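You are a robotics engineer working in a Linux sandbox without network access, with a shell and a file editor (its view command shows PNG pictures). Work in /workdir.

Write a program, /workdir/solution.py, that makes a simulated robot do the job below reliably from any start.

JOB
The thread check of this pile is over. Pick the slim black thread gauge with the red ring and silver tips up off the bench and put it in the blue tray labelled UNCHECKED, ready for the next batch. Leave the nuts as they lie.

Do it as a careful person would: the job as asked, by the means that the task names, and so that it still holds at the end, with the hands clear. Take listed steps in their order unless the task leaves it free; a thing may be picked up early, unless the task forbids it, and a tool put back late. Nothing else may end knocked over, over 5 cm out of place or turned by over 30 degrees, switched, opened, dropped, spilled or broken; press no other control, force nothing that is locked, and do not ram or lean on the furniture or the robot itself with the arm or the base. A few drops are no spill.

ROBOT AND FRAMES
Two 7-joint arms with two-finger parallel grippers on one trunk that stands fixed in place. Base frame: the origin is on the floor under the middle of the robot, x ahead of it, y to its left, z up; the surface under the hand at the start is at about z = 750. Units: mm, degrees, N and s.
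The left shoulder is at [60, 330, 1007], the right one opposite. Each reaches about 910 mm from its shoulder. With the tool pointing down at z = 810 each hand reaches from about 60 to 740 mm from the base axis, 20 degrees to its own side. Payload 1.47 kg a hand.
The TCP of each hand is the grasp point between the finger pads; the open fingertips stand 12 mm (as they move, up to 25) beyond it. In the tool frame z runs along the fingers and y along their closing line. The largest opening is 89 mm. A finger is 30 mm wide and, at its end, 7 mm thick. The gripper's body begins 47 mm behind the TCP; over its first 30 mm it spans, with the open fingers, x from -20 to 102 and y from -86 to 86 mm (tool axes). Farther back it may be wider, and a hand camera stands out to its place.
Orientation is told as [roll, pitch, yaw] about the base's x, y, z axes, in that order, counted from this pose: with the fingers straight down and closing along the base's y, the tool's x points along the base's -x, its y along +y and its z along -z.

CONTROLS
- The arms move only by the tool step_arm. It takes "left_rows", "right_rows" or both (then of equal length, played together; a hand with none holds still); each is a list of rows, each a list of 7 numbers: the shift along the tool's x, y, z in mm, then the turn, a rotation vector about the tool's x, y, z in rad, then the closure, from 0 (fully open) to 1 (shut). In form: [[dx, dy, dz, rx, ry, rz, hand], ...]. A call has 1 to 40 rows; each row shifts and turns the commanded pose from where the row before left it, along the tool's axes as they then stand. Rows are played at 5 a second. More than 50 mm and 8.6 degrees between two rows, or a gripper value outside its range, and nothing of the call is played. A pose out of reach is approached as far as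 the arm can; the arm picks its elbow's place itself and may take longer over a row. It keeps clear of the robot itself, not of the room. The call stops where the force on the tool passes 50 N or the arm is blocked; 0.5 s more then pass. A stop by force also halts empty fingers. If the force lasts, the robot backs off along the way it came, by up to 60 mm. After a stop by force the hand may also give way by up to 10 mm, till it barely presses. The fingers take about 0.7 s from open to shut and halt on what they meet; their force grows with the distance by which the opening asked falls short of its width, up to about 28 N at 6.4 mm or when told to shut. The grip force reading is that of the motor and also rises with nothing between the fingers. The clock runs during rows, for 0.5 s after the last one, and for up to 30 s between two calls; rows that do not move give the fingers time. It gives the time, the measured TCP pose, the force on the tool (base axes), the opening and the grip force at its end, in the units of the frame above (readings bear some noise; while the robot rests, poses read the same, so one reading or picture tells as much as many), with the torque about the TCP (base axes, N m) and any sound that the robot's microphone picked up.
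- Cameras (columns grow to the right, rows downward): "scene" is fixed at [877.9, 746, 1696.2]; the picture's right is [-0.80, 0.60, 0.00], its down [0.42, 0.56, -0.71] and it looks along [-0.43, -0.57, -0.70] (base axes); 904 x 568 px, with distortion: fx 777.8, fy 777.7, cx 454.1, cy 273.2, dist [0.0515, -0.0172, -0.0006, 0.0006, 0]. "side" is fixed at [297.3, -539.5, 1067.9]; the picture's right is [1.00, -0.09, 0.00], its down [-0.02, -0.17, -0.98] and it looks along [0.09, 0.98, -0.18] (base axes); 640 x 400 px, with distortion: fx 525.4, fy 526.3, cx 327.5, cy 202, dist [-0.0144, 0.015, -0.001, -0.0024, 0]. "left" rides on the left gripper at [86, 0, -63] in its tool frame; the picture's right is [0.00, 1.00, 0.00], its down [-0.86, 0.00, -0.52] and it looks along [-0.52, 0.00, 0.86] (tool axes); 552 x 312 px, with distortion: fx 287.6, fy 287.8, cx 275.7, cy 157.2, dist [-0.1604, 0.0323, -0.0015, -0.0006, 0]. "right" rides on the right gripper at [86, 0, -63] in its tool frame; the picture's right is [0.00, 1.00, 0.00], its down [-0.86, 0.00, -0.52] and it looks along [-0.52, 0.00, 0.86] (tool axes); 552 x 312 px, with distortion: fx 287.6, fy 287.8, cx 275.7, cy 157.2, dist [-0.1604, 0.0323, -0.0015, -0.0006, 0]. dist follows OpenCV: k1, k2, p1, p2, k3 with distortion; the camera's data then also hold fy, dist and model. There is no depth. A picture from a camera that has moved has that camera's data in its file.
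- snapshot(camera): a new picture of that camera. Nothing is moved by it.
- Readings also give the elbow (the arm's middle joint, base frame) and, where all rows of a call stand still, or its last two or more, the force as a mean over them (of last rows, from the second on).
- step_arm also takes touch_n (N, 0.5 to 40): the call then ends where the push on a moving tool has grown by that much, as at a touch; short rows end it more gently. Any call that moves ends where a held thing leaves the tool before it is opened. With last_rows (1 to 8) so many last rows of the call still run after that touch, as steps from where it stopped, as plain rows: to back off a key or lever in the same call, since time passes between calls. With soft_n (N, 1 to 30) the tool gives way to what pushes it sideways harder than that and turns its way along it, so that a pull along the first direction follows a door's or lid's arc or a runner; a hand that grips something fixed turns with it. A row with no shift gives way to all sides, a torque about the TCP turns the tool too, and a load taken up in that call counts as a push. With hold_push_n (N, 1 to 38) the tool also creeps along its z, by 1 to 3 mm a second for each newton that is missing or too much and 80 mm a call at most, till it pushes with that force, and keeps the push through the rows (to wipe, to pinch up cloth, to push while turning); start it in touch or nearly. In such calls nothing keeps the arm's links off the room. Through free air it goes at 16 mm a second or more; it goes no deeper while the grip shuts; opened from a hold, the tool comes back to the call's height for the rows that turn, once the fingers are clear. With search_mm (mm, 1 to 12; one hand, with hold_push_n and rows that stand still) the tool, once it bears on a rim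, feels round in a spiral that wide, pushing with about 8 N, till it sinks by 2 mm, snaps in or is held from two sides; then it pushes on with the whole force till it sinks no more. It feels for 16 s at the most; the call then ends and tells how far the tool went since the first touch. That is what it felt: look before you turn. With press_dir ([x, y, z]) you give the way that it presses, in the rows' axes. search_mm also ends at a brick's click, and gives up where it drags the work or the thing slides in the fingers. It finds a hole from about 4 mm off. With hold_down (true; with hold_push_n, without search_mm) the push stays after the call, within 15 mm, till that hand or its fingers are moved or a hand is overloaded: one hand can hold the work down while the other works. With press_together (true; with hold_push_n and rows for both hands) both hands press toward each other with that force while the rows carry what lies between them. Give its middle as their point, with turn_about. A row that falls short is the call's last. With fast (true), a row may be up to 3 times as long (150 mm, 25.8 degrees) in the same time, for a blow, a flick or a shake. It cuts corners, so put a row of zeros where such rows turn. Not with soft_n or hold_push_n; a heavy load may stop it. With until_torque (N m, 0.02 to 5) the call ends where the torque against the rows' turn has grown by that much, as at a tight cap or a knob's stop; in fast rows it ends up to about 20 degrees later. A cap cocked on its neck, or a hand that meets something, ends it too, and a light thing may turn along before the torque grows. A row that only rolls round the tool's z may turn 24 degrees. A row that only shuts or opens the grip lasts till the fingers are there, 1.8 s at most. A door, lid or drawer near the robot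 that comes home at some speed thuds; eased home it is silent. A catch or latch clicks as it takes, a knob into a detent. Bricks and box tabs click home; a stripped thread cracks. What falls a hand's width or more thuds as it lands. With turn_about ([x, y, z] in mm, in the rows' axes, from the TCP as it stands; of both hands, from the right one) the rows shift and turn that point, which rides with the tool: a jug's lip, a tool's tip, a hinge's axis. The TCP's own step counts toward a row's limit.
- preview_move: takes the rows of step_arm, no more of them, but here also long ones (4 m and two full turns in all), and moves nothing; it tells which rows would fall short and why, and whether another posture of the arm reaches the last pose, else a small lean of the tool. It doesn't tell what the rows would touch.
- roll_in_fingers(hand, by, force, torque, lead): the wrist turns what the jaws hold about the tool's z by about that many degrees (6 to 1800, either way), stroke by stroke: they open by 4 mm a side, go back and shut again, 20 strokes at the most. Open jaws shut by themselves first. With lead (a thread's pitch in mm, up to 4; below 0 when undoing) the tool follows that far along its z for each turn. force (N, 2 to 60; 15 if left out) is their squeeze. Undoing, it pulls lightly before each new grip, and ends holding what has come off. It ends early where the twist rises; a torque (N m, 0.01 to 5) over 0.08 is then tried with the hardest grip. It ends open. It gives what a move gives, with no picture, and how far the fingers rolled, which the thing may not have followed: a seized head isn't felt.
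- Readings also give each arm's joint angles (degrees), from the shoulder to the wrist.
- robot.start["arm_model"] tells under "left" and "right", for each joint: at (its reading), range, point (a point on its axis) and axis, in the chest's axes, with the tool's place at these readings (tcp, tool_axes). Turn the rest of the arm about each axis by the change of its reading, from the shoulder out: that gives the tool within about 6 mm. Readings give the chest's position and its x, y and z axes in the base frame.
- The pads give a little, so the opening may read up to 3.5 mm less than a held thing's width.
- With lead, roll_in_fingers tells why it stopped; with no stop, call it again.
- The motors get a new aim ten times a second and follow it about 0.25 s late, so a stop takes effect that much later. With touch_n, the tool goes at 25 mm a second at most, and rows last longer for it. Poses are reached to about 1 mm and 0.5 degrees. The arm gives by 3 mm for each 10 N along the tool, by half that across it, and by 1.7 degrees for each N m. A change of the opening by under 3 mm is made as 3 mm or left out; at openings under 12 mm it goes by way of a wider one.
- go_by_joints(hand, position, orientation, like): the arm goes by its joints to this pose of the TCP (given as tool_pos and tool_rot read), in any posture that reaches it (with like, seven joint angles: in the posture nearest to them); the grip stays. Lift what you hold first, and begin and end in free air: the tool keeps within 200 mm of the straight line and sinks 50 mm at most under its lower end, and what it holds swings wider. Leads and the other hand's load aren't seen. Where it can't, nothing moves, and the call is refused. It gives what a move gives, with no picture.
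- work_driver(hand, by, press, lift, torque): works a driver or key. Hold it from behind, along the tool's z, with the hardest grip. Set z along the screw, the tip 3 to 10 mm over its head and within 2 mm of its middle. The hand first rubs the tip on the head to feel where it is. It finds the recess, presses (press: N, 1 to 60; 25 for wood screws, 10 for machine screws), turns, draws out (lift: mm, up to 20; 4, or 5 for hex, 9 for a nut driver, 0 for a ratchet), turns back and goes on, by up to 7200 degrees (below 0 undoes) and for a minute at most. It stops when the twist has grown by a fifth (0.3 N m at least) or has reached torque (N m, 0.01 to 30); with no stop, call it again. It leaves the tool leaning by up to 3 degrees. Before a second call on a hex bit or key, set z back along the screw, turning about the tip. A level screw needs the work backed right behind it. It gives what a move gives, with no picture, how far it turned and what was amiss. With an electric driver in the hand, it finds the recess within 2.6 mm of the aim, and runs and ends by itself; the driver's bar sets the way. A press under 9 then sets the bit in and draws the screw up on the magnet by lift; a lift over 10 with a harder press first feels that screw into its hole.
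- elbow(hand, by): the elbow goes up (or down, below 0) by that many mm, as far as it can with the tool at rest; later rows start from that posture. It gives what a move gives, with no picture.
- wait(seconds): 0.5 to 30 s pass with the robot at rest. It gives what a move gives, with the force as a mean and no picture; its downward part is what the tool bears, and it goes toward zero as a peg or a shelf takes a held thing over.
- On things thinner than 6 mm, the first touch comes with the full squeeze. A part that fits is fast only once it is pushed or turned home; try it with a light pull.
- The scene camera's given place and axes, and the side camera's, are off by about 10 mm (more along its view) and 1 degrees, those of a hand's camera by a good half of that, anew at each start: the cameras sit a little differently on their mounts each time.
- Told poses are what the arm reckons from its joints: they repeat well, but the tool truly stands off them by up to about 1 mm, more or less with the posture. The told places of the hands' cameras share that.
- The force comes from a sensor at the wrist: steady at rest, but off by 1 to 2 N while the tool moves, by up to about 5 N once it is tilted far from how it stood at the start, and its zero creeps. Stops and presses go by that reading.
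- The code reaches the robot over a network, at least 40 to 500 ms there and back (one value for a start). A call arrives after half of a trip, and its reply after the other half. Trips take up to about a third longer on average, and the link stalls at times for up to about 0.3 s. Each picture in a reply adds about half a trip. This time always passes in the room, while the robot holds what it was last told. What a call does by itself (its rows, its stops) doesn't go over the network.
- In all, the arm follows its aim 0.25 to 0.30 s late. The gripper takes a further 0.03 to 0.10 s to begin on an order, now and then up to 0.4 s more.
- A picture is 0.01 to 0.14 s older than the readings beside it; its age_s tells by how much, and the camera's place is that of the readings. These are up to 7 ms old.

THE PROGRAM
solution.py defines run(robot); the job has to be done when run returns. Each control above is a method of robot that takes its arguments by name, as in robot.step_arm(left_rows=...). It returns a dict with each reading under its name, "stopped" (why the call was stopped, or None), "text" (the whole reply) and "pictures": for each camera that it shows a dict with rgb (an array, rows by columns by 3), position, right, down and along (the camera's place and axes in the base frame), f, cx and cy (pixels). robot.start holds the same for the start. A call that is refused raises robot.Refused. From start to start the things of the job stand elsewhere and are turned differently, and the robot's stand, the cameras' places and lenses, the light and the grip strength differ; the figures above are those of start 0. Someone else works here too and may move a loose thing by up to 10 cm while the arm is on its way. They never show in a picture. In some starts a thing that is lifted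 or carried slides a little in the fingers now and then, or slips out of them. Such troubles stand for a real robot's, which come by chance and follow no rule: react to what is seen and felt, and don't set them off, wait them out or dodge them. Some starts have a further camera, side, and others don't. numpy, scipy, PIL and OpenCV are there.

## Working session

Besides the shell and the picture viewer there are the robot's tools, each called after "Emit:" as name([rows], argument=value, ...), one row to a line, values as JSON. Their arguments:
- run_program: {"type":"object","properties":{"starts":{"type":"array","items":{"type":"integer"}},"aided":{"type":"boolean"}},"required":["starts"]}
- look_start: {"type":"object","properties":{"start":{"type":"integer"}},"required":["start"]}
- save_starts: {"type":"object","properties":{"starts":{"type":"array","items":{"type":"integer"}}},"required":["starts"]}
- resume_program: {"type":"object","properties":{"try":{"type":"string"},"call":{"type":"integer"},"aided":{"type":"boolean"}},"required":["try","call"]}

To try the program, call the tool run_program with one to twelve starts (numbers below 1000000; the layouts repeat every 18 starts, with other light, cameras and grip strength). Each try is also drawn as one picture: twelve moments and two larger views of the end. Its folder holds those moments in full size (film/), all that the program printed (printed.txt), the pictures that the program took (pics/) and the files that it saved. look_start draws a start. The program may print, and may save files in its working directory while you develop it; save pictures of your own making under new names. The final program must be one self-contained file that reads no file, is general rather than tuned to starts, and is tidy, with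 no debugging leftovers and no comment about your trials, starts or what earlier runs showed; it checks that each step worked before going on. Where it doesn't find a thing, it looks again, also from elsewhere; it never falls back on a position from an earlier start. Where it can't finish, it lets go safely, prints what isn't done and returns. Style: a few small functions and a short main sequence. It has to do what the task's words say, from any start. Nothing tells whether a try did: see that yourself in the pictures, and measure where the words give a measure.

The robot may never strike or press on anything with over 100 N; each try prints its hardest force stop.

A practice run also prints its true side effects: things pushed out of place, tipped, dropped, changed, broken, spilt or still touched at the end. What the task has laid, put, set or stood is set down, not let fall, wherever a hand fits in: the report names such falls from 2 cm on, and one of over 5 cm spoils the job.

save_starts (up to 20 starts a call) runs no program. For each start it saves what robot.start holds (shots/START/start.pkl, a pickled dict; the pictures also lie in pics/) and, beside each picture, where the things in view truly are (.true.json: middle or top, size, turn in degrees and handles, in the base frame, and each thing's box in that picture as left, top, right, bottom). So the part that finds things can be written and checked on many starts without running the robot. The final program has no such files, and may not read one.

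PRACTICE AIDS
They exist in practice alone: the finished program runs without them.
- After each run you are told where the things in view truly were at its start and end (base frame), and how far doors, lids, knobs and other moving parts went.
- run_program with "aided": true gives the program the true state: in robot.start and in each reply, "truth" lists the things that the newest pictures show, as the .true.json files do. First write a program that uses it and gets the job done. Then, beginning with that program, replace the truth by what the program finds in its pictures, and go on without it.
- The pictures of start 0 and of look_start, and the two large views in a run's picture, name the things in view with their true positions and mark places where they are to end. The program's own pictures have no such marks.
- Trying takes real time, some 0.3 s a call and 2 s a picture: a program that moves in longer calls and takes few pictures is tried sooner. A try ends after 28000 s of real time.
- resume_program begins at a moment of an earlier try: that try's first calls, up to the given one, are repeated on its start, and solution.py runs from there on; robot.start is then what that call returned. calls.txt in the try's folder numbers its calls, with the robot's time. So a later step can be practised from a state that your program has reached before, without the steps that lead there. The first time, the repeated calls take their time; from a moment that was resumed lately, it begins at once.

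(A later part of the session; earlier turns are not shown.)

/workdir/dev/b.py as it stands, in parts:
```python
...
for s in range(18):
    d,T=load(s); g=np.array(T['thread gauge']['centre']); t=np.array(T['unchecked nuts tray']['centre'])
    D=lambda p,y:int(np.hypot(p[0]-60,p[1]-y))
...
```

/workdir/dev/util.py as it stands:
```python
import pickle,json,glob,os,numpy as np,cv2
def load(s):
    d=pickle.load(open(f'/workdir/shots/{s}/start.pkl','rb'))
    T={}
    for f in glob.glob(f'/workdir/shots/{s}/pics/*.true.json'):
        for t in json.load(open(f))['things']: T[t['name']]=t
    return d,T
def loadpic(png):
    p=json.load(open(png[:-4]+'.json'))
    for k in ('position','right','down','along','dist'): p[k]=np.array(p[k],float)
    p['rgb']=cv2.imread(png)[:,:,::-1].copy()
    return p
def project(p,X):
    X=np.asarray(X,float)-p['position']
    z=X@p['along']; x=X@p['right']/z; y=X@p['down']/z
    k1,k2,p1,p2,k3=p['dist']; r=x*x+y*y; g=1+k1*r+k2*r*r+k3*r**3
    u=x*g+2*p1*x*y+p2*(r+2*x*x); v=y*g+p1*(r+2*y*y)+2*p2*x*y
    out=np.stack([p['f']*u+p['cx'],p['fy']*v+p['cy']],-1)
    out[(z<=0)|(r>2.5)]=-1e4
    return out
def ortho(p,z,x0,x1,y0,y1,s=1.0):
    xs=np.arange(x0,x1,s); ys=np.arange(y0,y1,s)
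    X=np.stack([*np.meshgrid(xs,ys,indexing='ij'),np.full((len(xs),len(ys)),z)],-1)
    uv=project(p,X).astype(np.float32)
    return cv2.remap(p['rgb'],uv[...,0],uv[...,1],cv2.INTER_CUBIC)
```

View /workdir/dev/o.png

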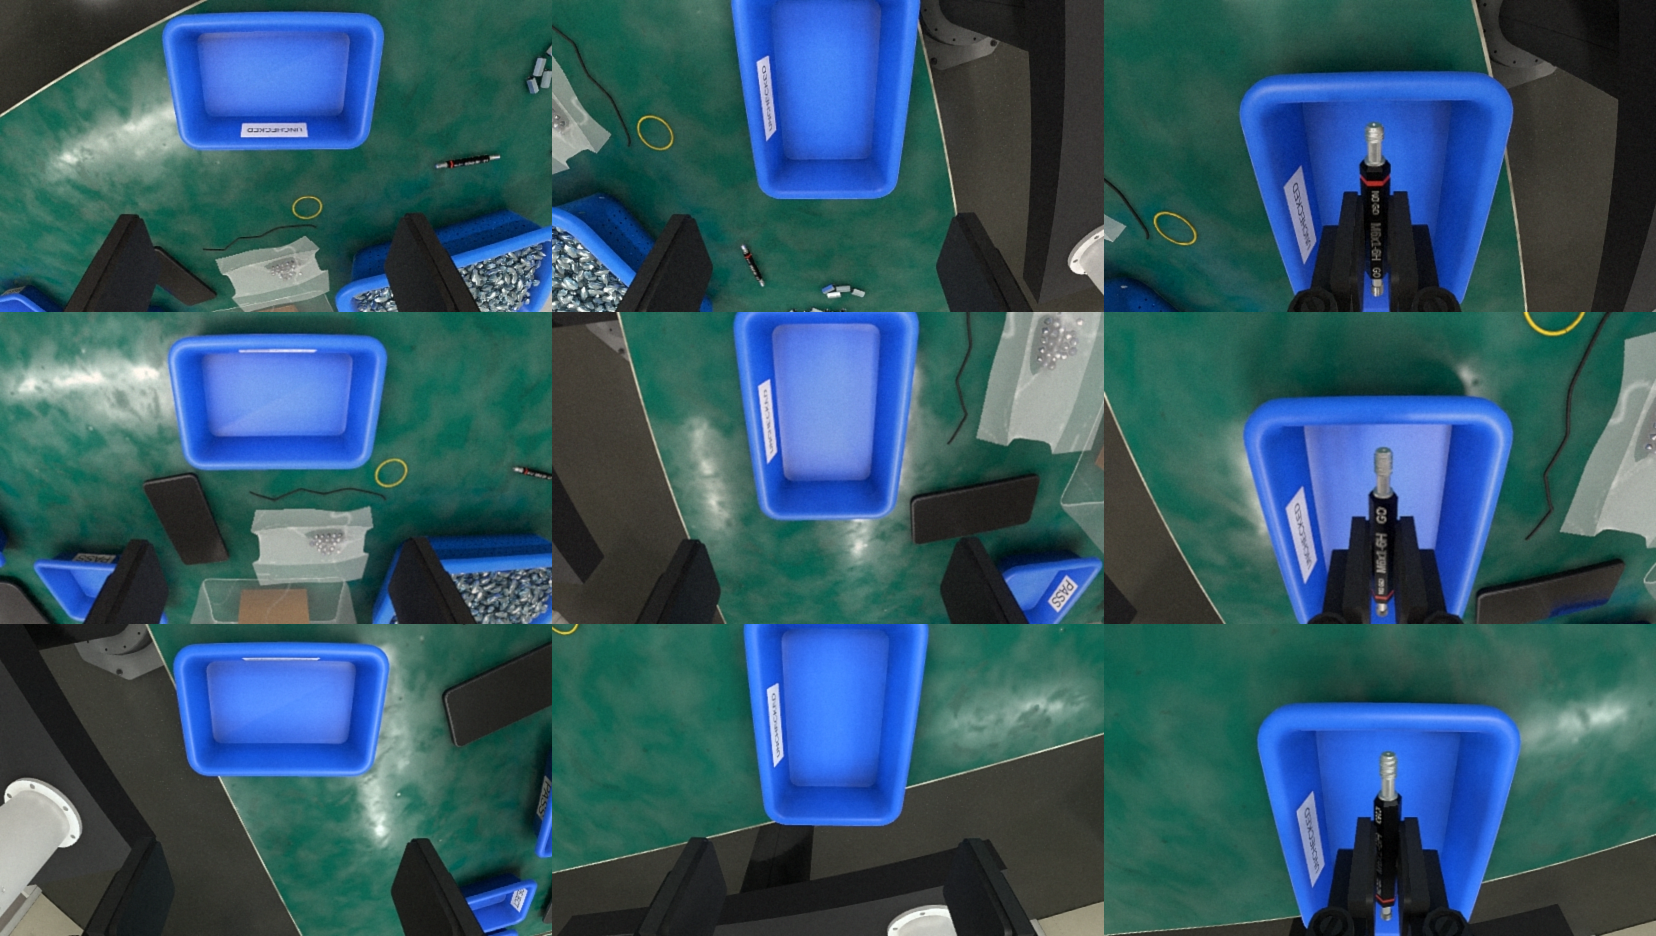

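```bash
cd /workdir; cat >> dev/util.py <<'E'
def unit(a): return np.array([np.cos(np.radians(a)),np.sin(np.radians(a)),0])
def patch(p,c,a,b,na,nb,s=1.):
    i,j=np.meshgrid((np.arange(nb)-(nb-1)/2)*s,(np.arange(na)-(na-1)/2)*s,indexing='ij')
    X=np.asarray(c,float)+j[...,None]*a+i[...,None]*b
    uv=project(p,X).astype(np.float32)
    return cv2.remap(p['rgb'],uv[...,0],uv[...,1],cv2.INTER_CUBIC)
def runpics(run):
    return sorted(f for f in glob.glob(f'/workdir/runs/{run}/pics/*.png'))
E
cat > dev/c.py <<'E'
import sys; sys.path.insert(0,'dev')
from util import *
r1=[];r2=[];r3=[]
for s in (1,3,8):
    d,T=load(s); t=T['unchecked nuts tray']; g=T['thread gauge']
    fs=[f for f in runpics(f'003_start{s}') if '000_' not in f and 'scene' not in f]
    p=loadpic(fs[0]); a=unit(t['yaw']); b=unit(t['yaw']-90)
    im=patch(p,[*t['centre'][:2],793],a,b,440,300,.5).copy(); cv2.rectangle(im,(220-186,150-126),(220+186,150+126),(255,255,0),1)
    r1.append(im)
    p=loadpic(fs[1]); side=unit(t['yaw']+90)
    down=np.array([0,0,-1.])*np.cos(np.radians(12))-side*np.sin(np.radians(12))
    r2.append(patch(p,np.array([*t['centre'][:2],775])+side*48,a,down,440,200,.25))
    ps=[loadpic(f) for f in fs]
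    ps=[p for p in ps if np.linalg.norm(p['position'][:2]-g['centre'][:2])<100 and p['position'][2]<890]
    a=unit(g['yaw']-90)
    r3.append(patch(ps[0],[*g['centre'][:2],757],a,unit(g['yaw']-180),440,120,.25))
cv2.imwrite('dev/o.png',np.vstack([np.hstack(r) for r in(r1,r2,r3)])[:,:,::-1])
E
python dev/c.py; python -c "
import PIL,cv2,scipy;from PIL import features,ImageFont;print(PIL.__version__,cv2.__version__,scipy.__version__,features.check('freetype2'),ImageFont.load_default(20).getname())"
```

```text
12.3.0 4.12.0 1.16.1 True ('Aileron', 'Regular')
```

View /workdir/dev/o.png

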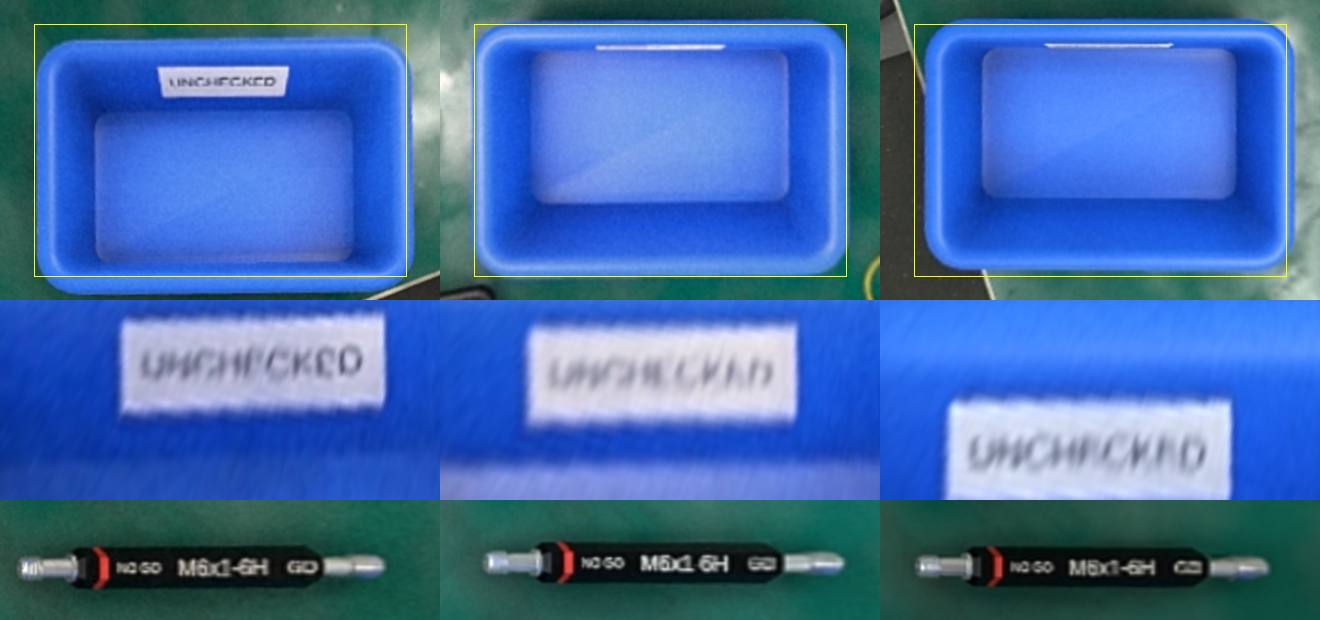

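```bash
cd /workdir; cat > dev/vision.py <<'E'
"""Put the thread gauge into the blue tray labelled UNCHECKED.

Lengths are in mm and angles in degrees, in the base frame unless told otherwise.
"""
from collections import namedtuple

import cv2
import numpy as np
from scipy import ndimage, optimize
from scipy.spatial.transform import Rotation

BENCH = 750.0
WORK_AREA = ((230, 900), (-700, 700))   # x and y limits of the search

GAUGE_Z = BENCH + 6
RING_OFFSET = 25.0                      # from the red ring to the gauge's middle
RIM_Z = BENCH + 43
TRAY_RIM = (93.0, 63.0)                 # half sizes
TRAY_FLOOR = (75.0, 45.0)
LABEL = "UNCHECKED"

Thing = namedtuple("Thing", "score xy yaw")


# ---------------------------------------------------------------- geometry

def unit(angle):
    return np.stack([np.cos(np.radians(angle)), np.sin(np.radians(angle))], -1)


def wrap(angle, period):
    return (angle + period / 2) % period - period / 2


def distance(a, b):
    return np.linalg.norm(np.asarray(a)[..., :2] - np.asarray(b)[..., :2], axis=-1)


def grid(xs, ys):
    return np.stack(np.meshgrid(xs, ys, indexing="ij"), -1)


def placed(points, xy, yaw):
    """Points given along and across a thing, in the base frame."""
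    return xy + points[..., :1] * unit(yaw) + points[..., 1:] * unit(yaw + 90)


def outside_by(points, half_size, xy=0.0, yaw=0.0, corner=18.0):
    """Signed distance of points from the outline of a rounded rectangle."""
    local = (points - xy) @ np.array([unit(yaw), unit(yaw + 90)]).T
    over = np.abs(local) - half_size + corner
    return np.linalg.norm(np.maximum(over, 0), axis=-1) + np.minimum(over.max(-1), 0) - corner


# ---------------------------------------------------------------- seeing

def colours(pic, xy, z):
    """The picture's colours at a grid of places; black where they are out of view."""
    ray = np.dstack([xy, np.broadcast_to(z, xy.shape[:2])]) - pic["position"]
    depth = np.maximum(ray @ pic["along"], 1e-3)
    x, y = ray @ pic["right"] / depth, ray @ pic["down"] / depth
    k1, k2, p1, p2, k3 = pic.get("dist", np.zeros(5))
    r2 = x * x + y * y
    gain = 1 + r2 * (k1 + r2 * (k2 + r2 * k3))
    u = pic["cx"] + pic["f"] * (x * gain + 2 * p1 * x * y + p2 * (r2 + 2 * x * x))
    v = pic["cy"] + pic.get("fy", pic["f"]) * (y * gain + 2 * p2 * x * y + p1 * (r2 + 2 * y * y))
    u, v = (np.where(r2 < 2.5, w, -9).astype(np.float32) for w in (u, v))
    return cv2.remap(np.ascontiguousarray(pic["rgb"]), u, v, cv2.INTER_LINEAR).astype(np.float32)


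def work_grid(spacing):
    return grid(*(np.arange(*limits, spacing) for limits in WORK_AREA))


def blueness(rgb):
    """From -1 (not the trays' blue) to 1."""
    return np.clip((rgb[..., 2] - rgb[..., 1] - 40) / 20, -1, 1)


def peaks(values, spacing, least, count):
    """Indices of the highest local maxima."""
    found = np.argwhere((values == ndimage.maximum_filter(values, spacing)) & (values > least))
    return sorted(map(tuple, found), key=lambda i: -values[i])[:count]


def gauge_model():
    """A grid over the gauge, with the share of each cell that it covers and its colour there."""
    cells = grid(np.arange(-50, 50.1, 1.25), np.arange(-11.25, 11.3, 1.25))
    along, across = cells[..., 0], np.abs(cells[..., 1])
    paint = np.zeros(along.shape + (4,))
    paint[(abs(along) < 44.5) & (across < 3)] = 160, 165, 165, 1
    paint[(abs(along) < 31) & (across < 5.1)] = 22, 22, 22, 1
    paint[(along > -21) & (along < 29) & (across < 2)] = 60, 60, 60, 1
    paint[(abs(along + RING_OFFSET) < 1.5) & (across < 5.1)] = 190, 50, 40, 1
    paint = ndimage.gaussian_filter(paint, (0.9, 0.9, 0))
    return cells, paint[..., 3:], paint[..., :3]


GAUGE_CELLS, GAUGE_COVER, GAUGE_PAINT = gauge_model()


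def gauge_likeness(pic, ring, yaw):
    """Correlation of the picture with a gauge drawn over the background at this place."""
    seen = colours(pic, placed(GAUGE_CELLS, ring + RING_OFFSET * unit(yaw), yaw), GAUGE_Z)
    left, right = seen[:, :2].mean(1, keepdims=True), seen[:, -2:].mean(1, keepdims=True)
    ground = left + (right - left) * np.linspace(0, 1, seen.shape[1])[:, None]
    seen, drawn = seen - ground, GAUGE_PAINT - GAUGE_COVER * ground
    return (seen * drawn).sum() / (np.linalg.norm(seen) * np.linalg.norm(drawn) + 1e-6)


def gauges_in(pic):
    """Red spots with a black handle and silver tips on them, the likeliest first."""
    cells = work_grid(1.5)
    rgb = colours(pic, cells, GAUGE_Z)
    red = rgb[..., 0] - rgb[..., 1:].max(-1)
    spot = ndimage.gaussian_filter(red.clip(0), 1.3) - ndimage.gaussian_filter(red.clip(0), 5)
    found = []
    for i in peaks(spot, 13, 1.0, 25):
        yaw = max(range(0, 360, 6), key=lambda a: gauge_likeness(pic, cells[i], a))
        if gauge_likeness(pic, cells[i], yaw) < 0.3:
            continue
        guess = np.array([*cells[i], yaw])
        fit = optimize.minimize(lambda p: -gauge_likeness(pic, p[:2], p[2]), guess, method="Nelder-Mead",
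                                options=dict(initial_simplex=guess + 1.5 * np.eye(4, 3), xatol=0.2, fatol=0.01))
        if distance(fit.x, guess) < 6:
            found.append(Thing(-fit.fun, fit.x[:2] + RING_OFFSET * unit(fit.x[2]), fit.x[2]))
    return sorted(found, key=lambda g: -g.score)


def trays_in(pic, spacing=3.0):
    """Blue outlines of the tray's size, the best first; the score is the share of the rim seen."""
    cells = work_grid(spacing)
    rgb = colours(pic, cells, RIM_Z)
    blue = blueness(rgb) * rgb.any(-1)
    window = grid(*[np.arange(-42, 43) * spacing] * 2)
    yaws = np.arange(0, 180, 3)
    scores = []
    for yaw in yaws:
        edge = outside_by(window, TRAY_RIM, yaw=yaw)
        band = -edge * np.exp(-(edge / 7) ** 2)
        band = band.clip(0) / band.clip(0).sum() - band.clip(None, 0) / band.clip(None, 0).sum()
        scores.append(cv2.filter2D(blue, -1, band.astype(np.float32) / 2, borderType=cv2.BORDER_CONSTANT))
    best, turn = np.max(scores, 0), np.argmax(scores, 0)
    return [Thing(best[i], cells[i], yaws[turn[i]]) for i in peaks(best, 41, 0.3, 6)]


def lettering(word, width, height):
    """The word in white on black, with a margin, each row less its mean."""
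    ink = cv2.putText(np.zeros((120, 900), np.uint8), word, (20, 90), cv2.FONT_HERSHEY_SIMPLEX, 3, 255, 8)
    x, y, w, h = cv2.boundingRect(ink)
    ink = cv2.resize(ink[y:y + h, x:x + w].astype(np.float32), (width, height), interpolation=cv2.INTER_AREA)
    return ndimage.gaussian_filter(np.pad(ink, 3), 1.5)


def strokes(image):
    """What changes from letter to letter along a line of text."""
    return image - ndimage.gaussian_filter1d(image, 6, axis=1)


def label_likeness(pic, tray, word=LABEL):
    """How well the writing on either long inner wall of the tray matches the word."""
    down, along = np.moveaxis(grid(np.arange(-30, 30, 0.5), np.arange(-50, 50, 0.5)), -1, 0)
    best = 0.0
    for yaw in (tray.yaw, tray.yaw + 180):
        wall = placed(np.dstack([along, 48 - 0.2 * down]), tray.xy, yaw)
        rgb = colours(pic, wall, BENCH + 25 - down)
        paper = ndimage.binary_erosion((blueness(rgb) < 0.5) & (rgb[..., 0] > 0.55 * rgb[..., 2]), iterations=3)
        if paper.sum() < 1500: continue
        ink = strokes(np.where(paper, np.median(rgb[paper, 1]) - rgb[..., 1], 0).astype(np.float32))
        ink += np.random.default_rng(0).normal(0, 1, ink.shape).astype(np.float32)
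        for width in range(102, 124, 3):
            match = cv2.matchTemplate(ink, strokes(lettering(word, width, 16)), cv2.TM_CCOEFF_NORMED)
            best = max(best, match.max())
    return best
E
cat > dev/t1.py <<'E'
import sys,time; sys.path.insert(0,'dev')
from util import load,loadpic,runpics
import numpy as np, vision as V
for s in map(int,sys.argv[1:]):
    d,T=load(s); g=T['thread gauge']; t=T['unchecked nuts tray']; line=f'{s:3d}'
    t0=time.time()
    for c in ('scene','left','right','side'):
        p=d['pictures'].get(c)
        if p is None: continue
        G=V.gauges_in(p); ok=[x for x in G if V.distance(x.xy,g['centre'])<45]; bad=[x for x in G if V.distance(x.xy,g['centre'])>=45]
        line+=f' |{c[:2]} G '+(f'{ok[0].score:.2f}/{V.distance(ok[0].xy,g["centre"]):2.0f}' if ok else '   -   ')+(f' !{bad[0].score:.2f}' if bad else '      ')
        G=V.trays_in(p); ok=[x for x in G if V.distance(x.xy,t['centre'])<60]; bad=[x for x in G if V.distance(x.xy,t['centre'])>=60]
        line+=' T '+(f'{ok[0].score:.2f}/{V.distance(ok[0].xy,t["centre"]):2.0f} L{V.label_likeness(p,ok[0]):.2f}' if ok else '   -         ')+(f' !{bad[0].score:.2f} L{max(V.label_likeness(p,b) for b in bad):.2f}' if bad else ' '*12)
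    print(line.replace('0.','.'),f'{time.time()-t0:.1f}')
E
python dev/t1.py $(seq 0 17)
```

```text
  0 |sc G .66/16 !.79 T .93/21 L.00 !.60 L.31 |le G .67/ 6 !.66 T .71/ 3 L.00 !.33 L.23 |ri G .81/ 4 !.68 T    -          !.40 L.24 |si G .72/11 !.80 T .68/ 9 L.76 !.32 L.21 3.8
  1 |sc G .70/19 !.52 T .98/25 L.00 !.54 L.24 |le G .73/10 !.67 T .94/ 9 L.50 !.33 L.21 |ri G .69/15 !.74 T .55/ 9 L.65 !.48 L.27 |si G .70/34 !.72 T    -          !.57 L.26 3.9
  2 |sc G .70/13 !.43 T .76/14 L.66 !.38 L.00 |le G .62/ 6 !.76 T .95/ 4 L.22 !.41 L.00 |ri G .74/ 6 !.54 T .91/ 5 L.00 !.52 L.22 |si G .64/17 !.81 T .50/24 L.43 !.42 L.19 3.0
  3 |sc G .65/ 1 !.66 T .86/15 L.30 !.55 L.21 |le G .71/ 1       T .85/ 4 L.00 !.43 L.21 |ri G .78/ 2 !.61 T .90/ 1 L.00 !.32 L.00 |si G    -    !.84 T .79/11 L.37 !.49 L.19 3.3
  4 |sc G .59/16 !.67 T .64/19 L.76 !.31 L.25 |le G .69/12 !.52 T .90/ 9 L.56 !.38 L.00 |ri G .82/17 !.62 T .96/13 L.36 !.35 L.22 |si G .72/ 9 !.63 T .69/ 8 L.00 !.42 L.22 3.1
  5 |sc G .76/12       T .84/ 9 L.00 !.40 L.23 |le G .76/10 !.69 T .63/ 8 L.38 !.39 L.22 |ri G .63/17 !.66 T .91/10 L.47 !.37 L.21 |si G    -    !.64 T .49/11 L.00 !.43 L.21 3.5
  6 |sc G .77/28 !.54 T .66/28 L.63 !.41 L.23 |le G .74/ 9 !.64 T .86/17 L.00 !.37 L.21 |ri G    -          T .96/ 5 L.52 !.40 L.26 |si G .57/10 !.52 T .66/ 8 L.00 !.40 L.22 2.8
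  7 |sc G .74/ 2 !.61 T .95/ 4 L.00 !.42 L.18 |le G .68/ 2 !.52 T .56/12 L.50 !.41 L.00 |ri G .79/10 !.79 T .91/11 L.31 !.37 L.21 |si G    -    !.57 T .52/25 L.00 !.37 L.26 3.6
  8 |sc G .72/24 !.66 T .83/10 L.00 !.43 L.00 |le G .66/ 6 !.60 T .59/ 6 L.00 !.35 L.22 |ri G .73/11 !.56 T .97/ 6 L.63 !.30 L.21 |si G .58/25 !.80 T .55/54 L.00 !.41 L.20 3.8
  9 |sc G .64/10 !.80 T .94/30 L.33 !.57 L.28 |le G .79/ 3 !.51 T .61/ 6 L.00 !.36 L.00 |ri G .72/ 6 !.59 T .94/ 9 L.00 !.39 L.24 |si G .67/14 !.67 T .65/31 L.00 !.35 L.22 3.2
 10 |sc G .74/23       T .70/11 L.70 !.45 L.27 |le G .69/ 3 !.64 T .50/11 L.00 !.37 L.20 |ri G .76/ 2 !.66 T .92/ 2 L.00 !.36 L.16 |si G .63/18 !.75 T .74/18 L.19 !.47 L.28 3.0
 11 |sc G .68/12 !.70 T .89/29 L.00 !.44 L.00 |le G .74/ 8 !.62 T .96/12 L.45 !.45 L.25 |ri G .68/15 !.56 T .86/ 7 L.65 !.32 L.17 |si G .65/33 !.72 T .54/36 L.00 !.39 L.21 4.3
 12 |sc G .69/17 !.58 T .89/22 L.61 !.59 L.23 |le G .66/ 7 !.61 T .34/ 1 L.31 !.31 L.20 |ri G .75/ 6 !.57 T .91/ 2 L.00 !.42 L.21 |si G .65/ 8 !.79 T .53/19 L.00 !.42 L.22 3.7
 13 |sc G .75/16 !.80 T .86/16 L.59 !.40 L.21 |le G .68/ 4 !.63 T .61/ 6 L.14 !.35 L.00 |ri G .76/13 !.51 T .87/ 5 L.00 !.44 L.20 |si G .57/ 8 !.76 T .60/15 L.37 !.48 L.22 3.4
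 14 |sc G .55/21 !.87 T .91/17 L.00 !.65 L.29 |le G .71/21 !.64 T .75/22 L.00 !.32 L.00 |ri G .74/ 9 !.79 T .96/ 4 L.00 !.39 L.15 |si G    -    !.68 T .68/31 L.43 !.38 L.18 4.0
 15 |sc G .60/ 4 !.43 T .81/ 2 L.44 !.37 L.23 |le G .83/27 !.71 T    -          !.43 L.19 |ri G .70/ 5 !.77 T .93/ 6 L.00 !.40 L.20 |si G    -    !.62 T .62/48 L.18 !.40 L.21 3.6
 16 |sc G .71/22 !.59 T .84/22 L.00 !.38 L.00 |le G .66/ 2 !.74 T .70/ 4 L.00 !.40 L.00 |ri G .75/ 3 !.53 T .92/ 5 L.48 !.43 L.24 |si G .68/11 !.64 T .62/10 L.66 !.36 L.20 3.7
 17 |sc G .72/42 !.51 T .95/46 L.00 !.39 L.22 |le G .68/13       T .81/10 L.38 !.38 L.23 |ri G .78/ 5 !.53 T .95/ 7 L.35 !.37 L.16 |si G .72/18 !.74 T .60/32 L.20 !.38 L.20 3.0
```

```bash
cd /workdir; cat > dev/t2.py <<'E'
import sys,time; sys.path.insert(0,'dev')
from util import load,loadpic,runpics
import numpy as np, vision as V, cv2
good=[];bad=[]
cells=V.grid(np.arange(-60,60,1.),np.arange(-20,20,1.))
for s in range(18):
    d,T=load(s); g=T['thread gauge']
    for c,p in d['pictures'].items():
        for x in V.gauges_in(p):
            im=V.colours(p,V.placed(cells,x.xy,x.yaw),V.GAUGE_Z).astype(np.uint8).transpose(1,0,2).copy()
            cv2.putText(im,f'{s}{c[:2]} {x.score:.2f}',(0,9),0,.33,(255,255,0))
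            (good if V.distance(x.xy,g['centre'])<45 else bad).append((x.score,im))
good.sort(key=lambda x:x[0]); bad.sort(key=lambda x:-x[0])
ims=[i for _,i in good[:30]]; ims+=[i for _,i in bad[:40]]; ims+=[ims[0]*0]*(70-len(ims))
cv2.imwrite('dev/o.png',np.vstack([np.hstack(ims[i:i+10]) for i in range(0,70,10)])[:,:,::-1])
print(len(good),len(bad))
E
python dev/t2.py
```

```text
68 534
```

View /workdir/dev/o.png

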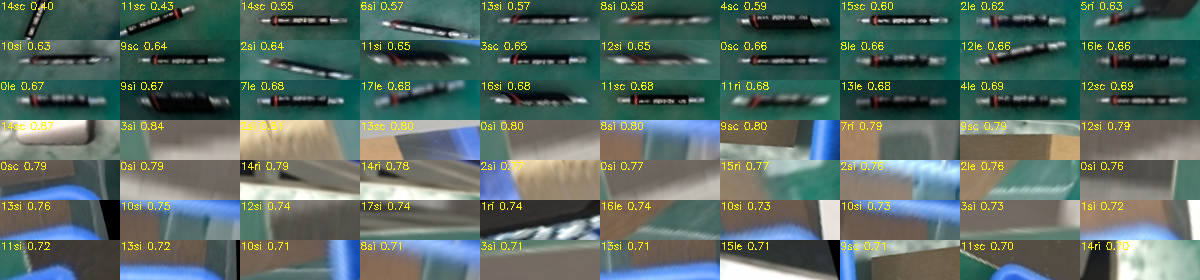

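```bash
cd /workdir; python - <<'E'
s=open('dev/vision.py').read()
a=s.index('def gauge_model'); b=s.index('def trays_in')
s=s[:a]+'''def redness(rgb):
    return rgb[..., 0] - rgb[..., 1:].mean(-1)


def gauge_model():
    """A grid over the gauge, and for each cell its colour and the share that the gauge covers."""
    cells = grid(np.arange(-50, 50.1, 1.25), np.arange(-11.25, 11.3, 1.25))
    along, across = cells[..., 0], np.abs(cells[..., 1])
    paint = np.zeros(along.shape + (4,))
    paint[(abs(along) < 44.5) & (across < 3)] = 150, 155, 155, 1
    paint[(abs(along) < 31) & (across < 5.1)] = 18, 18, 18, 1
    paint[(along > -21) & (along < 29) & (across < 2)] = 75, 75, 75, 1
    paint[(abs(along + RING_OFFSET) < 1.5) & (across < 5.1)] = 180, 50, 40, 1
    return cells, ndimage.gaussian_filter(paint, (0.9, 0.9, 0))


GAUGE_CELLS, GAUGE_PAINT = gauge_model()


def gauge_likeness(pic, ring, yaw):
    """From 0 to 1: how like the picture is to a gauge drawn over the background at this place."""
    seen = colours(pic, placed(GAUGE_CELLS, ring + RING_OFFSET * unit(yaw), yaw), GAUGE_Z)
    left, right = seen[:, :2].mean(1, keepdims=True), seen[:, -2:].mean(1, keepdims=True)
    ground = left + (right - left) * np.linspace(0, 1, seen.shape[1])[:, None]
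    drawn = GAUGE_PAINT[..., :3] - GAUGE_PAINT[..., 3:] * ground
    seen, drawn = (ndimage.gaussian_filter1d(a, 1.5, axis=0) for a in (seen - ground, drawn))
    agreement = [2 * (a * b).sum() / ((a * a).sum() + (b * b).sum())
                 for a, b in zip(np.array_split(seen, [16, 40, 65]), np.array_split(drawn, [16, 40, 65]))]
    return (np.mean(agreement) + min(agreement)) / 2


def gauges_in(pic):
    """Red spots with a black handle and silver tips on them, the likeliest first."""
    cells = work_grid(1.5)
    red = redness(colours(pic, cells, GAUGE_Z)).clip(-5)
    spots = ndimage.gaussian_filter(red, 1.2) - ndimage.grey_opening(ndimage.gaussian_filter(red, 1.2), 9)
    found = []
    for i in peaks(spots, 13, 4, 20):
        yaw = max(range(0, 360, 5), key=lambda a: gauge_likeness(pic, cells[i], a))
        guess = np.array([*cells[i], yaw])
        fit = optimize.minimize(lambda p: -gauge_likeness(pic, p[:2], p[2]), guess, method="Nelder-Mead",
                                bounds=[(g - 5, g + 5) for g in guess],
                                options=dict(initial_simplex=guess + 1.5 * np.eye(4, 3), xatol=0.2, fatol=0.01))
        found.append(Thing(-fit.fun, fit.x[:2] + RING_OFFSET * unit(fit.x[2]), fit.x[2], spots[i]))
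    return sorted(found, key=lambda g: -g.score)


'''+s[b:]
s=s.replace('namedtuple("Thing", "score xy yaw")','namedtuple("Thing", "score xy yaw red", defaults=[0])')
open('dev/vision.py','w').write(s)
E
cat > dev/t2.py <<'E'
import sys,time; sys.path.insert(0,'dev')
from util import load,loadpic,runpics
import numpy as np, vision as V, cv2
from multiprocessing import Pool
cells=V.grid(np.arange(-60,60,1.),np.arange(-20,20,1.))
def job(a):
    tag,p,places=a; out=[]
    for x in V.gauges_in(p):
        im=V.colours(p,V.placed(cells,x.xy,x.yaw),V.GAUGE_Z).astype(np.uint8).transpose(1,0,2).copy()
        cv2.putText(im,f'{tag} {x.score:.2f} {x.red:.0f}',(0,9),0,.33,(255,255,0))
        out.append((min(V.distance(x.xy,q) for q in places)<50,x.score,im,x.red))
    g=[o for o in out if o[0]][:1]
    return tag,g,[o for o in out if not o[0]]
jobs=[]
for s in range(18):
    d,T=load(s); g=T['thread gauge']
    jobs+=[(f'{s}{c[:2]}',p,[g['centre']]) for c,p in d['pictures'].items() if c!='side']
for s in (0,1,2,3,4,5,6,7,8,15):
    d,T=load(s); fs=[f for f in runpics(f'003_start{s}') if '000_' not in f]
    for f in fs[-2:]: jobs.append((f'{s}E',loadpic(f),[T['unchecked nuts tray']['centre']]))
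    for f in fs:
        p=loadpic(f)
        if V.distance(p['position'],T['thread gauge']['centre'])<95 and min(abs(p['position'][2]-z) for z in(983,933,883))<4: jobs.append((f'{s}C',p,[T['thread gauge']['centre']]))
t0=time.time()
R=Pool(2).map(job,jobs); print((time.time()-t0)*2/len(jobs))
print('missed',[t for t,g,b in R if not g])
good=sorted((o for t,g,b in R for o in g),key=lambda o:o[1]); bad=sorted((o for t,g,b in R for o in b),key=lambda o:-o[1])
ims=[o[2] for o in good[:30]+bad[:20]]
cv2.imwrite('dev/o.png',np.vstack([np.hstack(ims[i:i+10]) for i in range(0,50,10)])[:,:,::-1])
print(len(good),len(bad),np.round([o[1] for o in good[::5]],2),np.round([o[1] for o in bad[:10]],2), 'red',np.round(sorted(o[3] for o in good)[:12]))
print('close',[(t,round(g[0][1],2)) for t,g,b in R if g and t[-1] in 'CE'])
E
python dev/t2.py | sed 's/np.float64//g'
```

```text
0.44676778408197254
missed []
104 923 [0.32 0.51 0.54 0.58 0.59 0.6  0.61 0.61 0.63 0.63 0.65 0.68 0.72 0.73
 0.75 0.78 0.8  0.81 0.82 0.84 0.85] [0.58 0.57 0.57 0.56 0.56 0.55 0.55 0.54 0.54 0.54] red [ 5. 15. 22. 27. 27. 28. 29. 32. 33. 36. 37. 37.]
close [('0E', (0.82)), ('0E', (0.78)), ('0C', (0.72)), ('0C', (0.71)), ('0C', (0.72)), ('1E', (0.84)), ('1E', (0.75)), ('1C', (0.79)), ('1C', (0.82)), ('1C', (0.82)), ('2E', (0.78)), ('2E', (0.81)), ('2C', (0.8)), ('2C', (0.82)), ('2C', (0.85)), ('3E', (0.72)), ('3E', (0.59)), ('3C', (0.82)), ('3C', (0.82)), ('3C', (0.85)), ('4E', (0.81)), ('4E', (0.64)), ('4C', (0.69)), ('4C', (0.65)), ('4C', (0.61)), ('5E', (0.6)), ('5E', (0.85)), ('5C', (0.73)), ('5C', (0.78)), ('5C', (0.76)), ('6E', (0.79)), ('6E', (0.85)), ('6C', (0.83)), ('6C', (0.86)), ('6C', (0.85)), ('7E', (0.77)), ('7E', (0.79)), ('7C', (0.81)), ('7C', (0.8)), ('7C', (0.74)), ('8E', (0.85)), ('8E', (0.82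)), ('8C', (0.82)), ('8C', (0.84)), ('8C', (0.81)), ('15E', (0.54)), ('15E', (0.67)), ('15C', (0.62)), ('15C', (0.61)), ('15C', (0.61))]
```

View /workdir/dev/o.png

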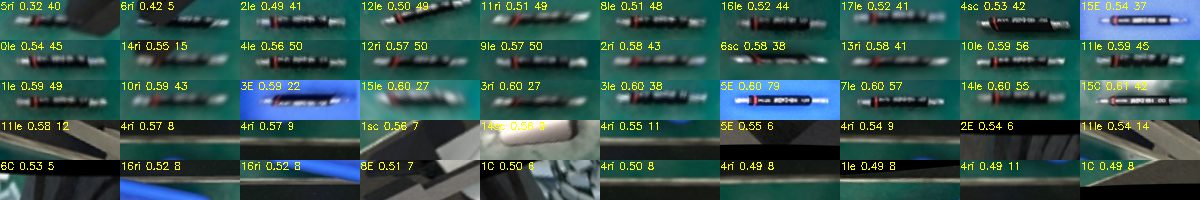

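Emit:
save_starts(starts=[18,19,20,21,22,23,24,25,26,27,28,29,30,31,32,33,34,35,36,37])

```text
shots/18: start.pkl, pics/000_scene.true.json, pics/000_right.true.json, pics/000_left.true.json, pics/000_side.true.json
shots/19: start.pkl, pics/000_scene.true.json, pics/000_right.true.json, pics/000_left.true.json, pics/000_side.true.json
shots/20: start.pkl, pics/000_scene.true.json, pics/000_right.true.json, pics/000_left.true.json, pics/000_side.true.json
shots/21: start.pkl, pics/000_scene.true.json, pics/000_right.true.json, pics/000_left.true.json, pics/000_side.true.json
shots/22: start.pkl, pics/000_scene.true.json, pics/000_right.true.json, pics/000_left.true.json, pics/000_side.true.json
shots/23: start.pkl, pics/000_scene.true.json, pics/000_right.true.json, pics/000_left.true.json, pics/000_side.true.json
shots/24: start.pkl, pics/000_scene.true.json, pics/000_right.true.json, pics/000_left.true.json, pics/000_side.true.json
shots/25: start.pkl, pics/000_scene.true.json, pics/000_right.true.json, pics/000_left.true.json, pics/000_side.true.json
shots/26: start.pkl, pics/000_scene.true.json, pics/000_right.true.json, pics/000_left.true.json, pics/000_side.true.json
shots/27: start.pkl, pics/000_scene.true.json, pics/000_right.true.json, pics/000_left.true.json, pics/000_side.true.json
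shots/28: start.pkl, pics/000_scene.true.json, pics/000_right.true.json, pics/000_left.true.json, pics/000_side.true.json
shots/29: start.pkl, pics/000_scene.true.json, pics/000_right.true.json, pics/000_left.true.json, pics/000_side.true.json
shots/30: start.pkl, pics/000_scene.true.json, pics/000_right.true.json, pics/000_left.true.json, pics/000_side.true.json
shots/31: start.pkl, pics/000_scene.true.json, pics/000_right.true.json, pics/000_left.true.json, pics/000_side.true.json
shots/32: start.pkl, pics/000_scene.true.json, pics/000_right.true.json, pics/000_left.true.json, pics/000_side.true.json
shots/33: start.pkl, pics/000_scene.true.json, pics/000_right.true.json, pics/000_left.true.json, pics/000_side.true.json
shots/34: start.pkl, pics/000_scene.true.json, pics/000_right.true.json, pics/000_left.true.json, pics/000_side.true.json
shots/35: start.pkl, pics/000_scene.true.json, pics/000_right.true.json, pics/000_left.true.json, pics/000_side.true.json
shots/36: start.pkl, pics/000_scene.true.json, pics/000_right.true.json, pics/000_left.true.json, pics/000_side.true.json
shots/37: start.pkl, pics/000_scene.true.json, pics/000_right.true.json, pics/000_left.true.json, pics/000_side.true.json
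```

Emit:
save_starts(starts=[100038,100039,100040,100041,100042,100043,100044,100045,100046,100047,100048,100049,100050,100051,100052,100053,100054,100055])

```text
shots/100038: start.pkl, pics/000_scene.true.json, pics/000_right.true.json, pics/000_left.true.json, pics/000_side.true.json
shots/100039: start.pkl, pics/000_scene.true.json, pics/000_right.true.json, pics/000_left.true.json, pics/000_side.true.json
shots/100040: start.pkl, pics/000_scene.true.json, pics/000_right.true.json, pics/000_left.true.json, pics/000_side.true.json
shots/100041: start.pkl, pics/000_scene.true.json, pics/000_right.true.json, pics/000_left.true.json, pics/000_side.true.json
shots/100042: start.pkl, pics/000_scene.true.json, pics/000_right.true.json, pics/000_left.true.json, pics/000_side.true.json
shots/100043: start.pkl, pics/000_scene.true.json, pics/000_right.true.json, pics/000_left.true.json, pics/000_side.true.json
shots/100044: start.pkl, pics/000_scene.true.json, pics/000_right.true.json, pics/000_left.true.json, pics/000_side.true.json
shots/100045: start.pkl, pics/000_scene.true.json, pics/000_right.true.json, pics/000_left.true.json, pics/000_side.true.json
shots/100046: start.pkl, pics/000_scene.true.json, pics/000_right.true.json, pics/000_left.true.json, pics/000_side.true.json
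shots/100047: start.pkl, pics/000_scene.true.json, pics/000_right.true.json, pics/000_left.true.json, pics/000_side.true.json
shots/100048: start.pkl, pics/000_scene.true.json, pics/000_right.true.json, pics/000_left.true.json, pics/000_side.true.json
shots/100049: start.pkl, pics/000_scene.true.json, pics/000_right.true.json, pics/000_left.true.json, pics/000_side.true.json
shots/100050: start.pkl, pics/000_scene.true.json, pics/000_right.true.json, pics/000_left.true.json, pics/000_side.true.json
shots/100051: start.pkl, pics/000_scene.true.json, pics/000_right.true.json, pics/000_left.true.json, pics/000_side.true.json
shots/100052: start.pkl, pics/000_scene.true.json, pics/000_right.true.json, pics/000_left.true.json, pics/000_side.true.json
shots/100053: start.pkl, pics/000_scene.true.json, pics/000_right.true.json, pics/000_left.true.json, pics/000_side.true.json
shots/100054: start.pkl, pics/000_scene.true.json, pics/000_right.true.json, pics/000_left.true.json, pics/000_side.true.json
shots/100055: start.pkl, pics/000_scene.true.json, pics/000_right.true.json, pics/000_left.true.json, pics/000_side.true.json
```

```bash
cd /workdir; python - <<'E'
s=open('dev/vision.py').read()
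s=s.replace("peaks(spots, 13, 4, 20)","peaks(spots, 13, 10, 15)").replace("Thing(-fit.fun, fit.x","Thing(-fit.fun * min(spots[i] / 28, 1), fit.x")
open('dev/vision.py','w').write(s)
s=open('dev/t2.py').read()
s=s.replace("for s in range(18):","import os\nfor s in sorted(map(int,os.listdir('shots'))):").replace("print('close'","0 and print('close'").replace("good[::5]","good[:12]")
open('dev/t2.py','w').write(s)
E
python dev/t2.py | sed 's/np.float64//g'; python - <<'E'
import sys,os; sys.path.insert(0,'/workdir/dev')
from util import *
from collections import Counter
C=Counter()
for s in sorted(map(int,os.listdir('/workdir/shots'))):
    d,T=load(s); d0,T0=load(s%18)
    C[(tuple(d['pictures']),tuple(p.get('model') for p in d['pictures'].values()),T['thread gauge']['centre']==T0['thread gauge']['centre'],T['unchecked nuts tray']['centre']==T0['unchecked nuts tray']['centre'],bool(np.allclose(d['pictures']['scene']['position'],d0['pictures']['scene']['position'],atol=50)))]+=1
print(C)
E
```

```text
0.2732726390208673
missed ['6ri', '21ri', '100051ri']
215 1007 [0.29 0.32 0.46 0.46 0.46 0.47 0.48 0.48 0.48 0.49 0.5  0.5 ] [0.46 0.41 0.41 0.4  0.37 0.36 0.36 0.36 0.36 0.35] red [15. 22. 27. 27. 27. 28. 28. 29. 29. 29. 29. 29.]
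Counter({(('scene', 'right', 'left', 'side'), ('radial', 'radial', 'radial', 'radial'), True, True, False): 38, (('scene', 'right', 'left', 'side'), ('radial', 'radial', 'radial', 'radial'), True, True, True): 18})
```

View /workdir/dev/o.png

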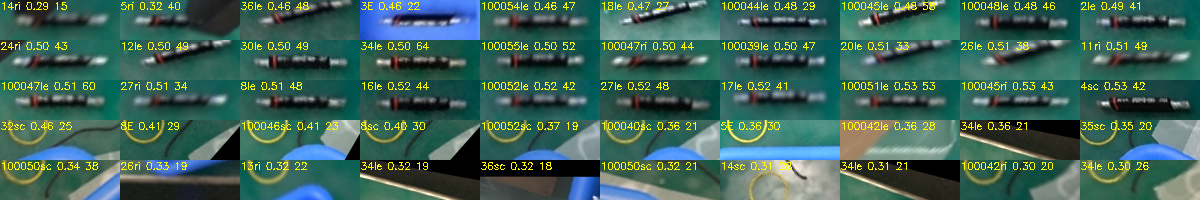

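```bash
cd /workdir; python - <<'E'
s=open('dev/vision.py').read()
s=s.replace("rgb[..., 0] - rgb[..., 1:].mean(-1)","rgb[..., 0] - rgb[..., 1]")
s=s.replace("ndimage.gaussian_filter1d(a, 1.5, axis=0)","ndimage.gaussian_filter(a, (1.5, 1, 0))").replace("(g - 5, g + 5) for g in guess]","(g - w, g + w) for g, w in zip(guess, (5, 5, 15))]")
open('dev/vision.py','w').write(s)
E
python dev/t2.py | sed 's/np.float64//g'
cat > dev/t3.py <<'E'
import sys,time; sys.path.insert(0,'dev')
from util import load,loadpic,runpics
import numpy as np, vision as V
for s in (0,1,2,3,4,5,6,7,8,15):
    d,T=load(s); t=T['unchecked nuts tray']; line=f'{s:2d}'
    for f in runpics(f'003_start{s}'):
        if '000_' in f or 'scene' in f: continue
        p=loadpic(f); D=V.distance(p['position'],t['centre'])
        if (D<140 and abs(p['position'][2]-913)<5) or (D<95 and abs(p['position'][2]-1003)<5):
            G=V.trays_in(p)
            line+=f' | z{p["position"][2]:.0f} d{D:.0f} '+(f'{G[0].score:.2f} e{V.distance(G[0].xy,t["centre"]):.0f} a{V.wrap(G[0].yaw-t["yaw"],180):.0f} L{V.label_likeness(p,G[0]):.2f} P{V.label_likeness(p,G[0],"PASS"):.2f}' if G else '-')
    print(line.replace('0.','.'))
E
python dev/t3.py
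```

```text
0.1121874424295688
missed ['6ri', '21ri', '100051ri']
215 149 [0.32 0.35 0.46 0.48 0.49 0.51 0.51 0.52 0.53 0.53 0.53 0.54] [0.37 0.29 0.27 0.26 0.26 0.25 0.25 0.24 0.24 0.24] red [15. 26. 28. 28. 28. 28. 29. 29. 30. 32. 32. 32.]
 0 | z1003 d86 .73 e6 a1 L.61 P.32 | z913 d131 .60 e4 a1 L.61 P.25 | z912 d131 .60 e4 a1 L.61 P.24 | z914 d86 .57 e9 a-2 L.63 P.28
 1 | z1003 d87 .74 e6 a0 L.73 P.28 | z914 d131 .65 e6 a0 L.69 P.25 | z914 d131 .65 e9 a0 L.70 P.24 | z913 d86 .63 e4 a0 L.74 P.20
 2 | z1004 d86 .79 e7 a-1 L.69 P.34 | z913 d130 .68 e4 a-1 L.65 P.22 | z913 d132 .68 e4 a-1 L.65 P.24 | z913 d86 .64 e10 a-1 L.73 P.24
 3 | z1003 d88 .82 e1 a1 L.65 P.36 | z914 d98 .35 e336 a-89 L.00 P.00 | z914 d131 .71 e2 a1 L.67 P.27 | z913 d131 .71 e2 a1 L.69 P.29 | z912 d86 .72 e7 a1 L.79 P.27
 4 | z1003 d87 .87 e10 a0 L.69 P.36 | z913 d132 .73 e7 a0 L.67 P.28 | z915 d131 .73 e7 a0 L.66 P.27 | z913 d87 .74 e10 a0 L.76 P.24
 5 | z1002 d86 .73 e7 a1 L.72 P.30 | z914 d131 .59 e9 a1 L.74 P.33 | z914 d131 .58 e9 a1 L.71 P.35 | z914 d86 .62 e12 a1 L.67 P.25
 6 | z1002 d86 .75 e7 a0 L.63 P.34 | z913 d132 .67 e9 a0 L.70 P.29 | z914 d132 .67 e9 a0 L.68 P.29 | z913 d86 .65 e10 a0 L.74 P.27
 7 | z1004 d86 .66 e4 a-1 L.62 P.33 | z914 d131 .47 e4 a2 L.57 P.22 | z914 d131 .47 e4 a2 L.57 P.24 | z913 d86 .42 e9 a-1 L.00 P.00
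 8 | z1002 d86 .75 e7 a0 L.72 P.29 | z913 d131 .67 e8 a0 L.72 P.27 | z914 d132 .67 e8 a0 L.69 P.27 | z912 d85 .65 e5 a0 L.73 P.22
15 | z1004 d86 .73 e5 a0 L.58 P.33 | z912 d131 .65 e4 a0 L.59 P.28 | z913 d130 .66 e4 a0 L.64 P.31 | z913 d86 .61 e7 a0 L.75 P.26
```

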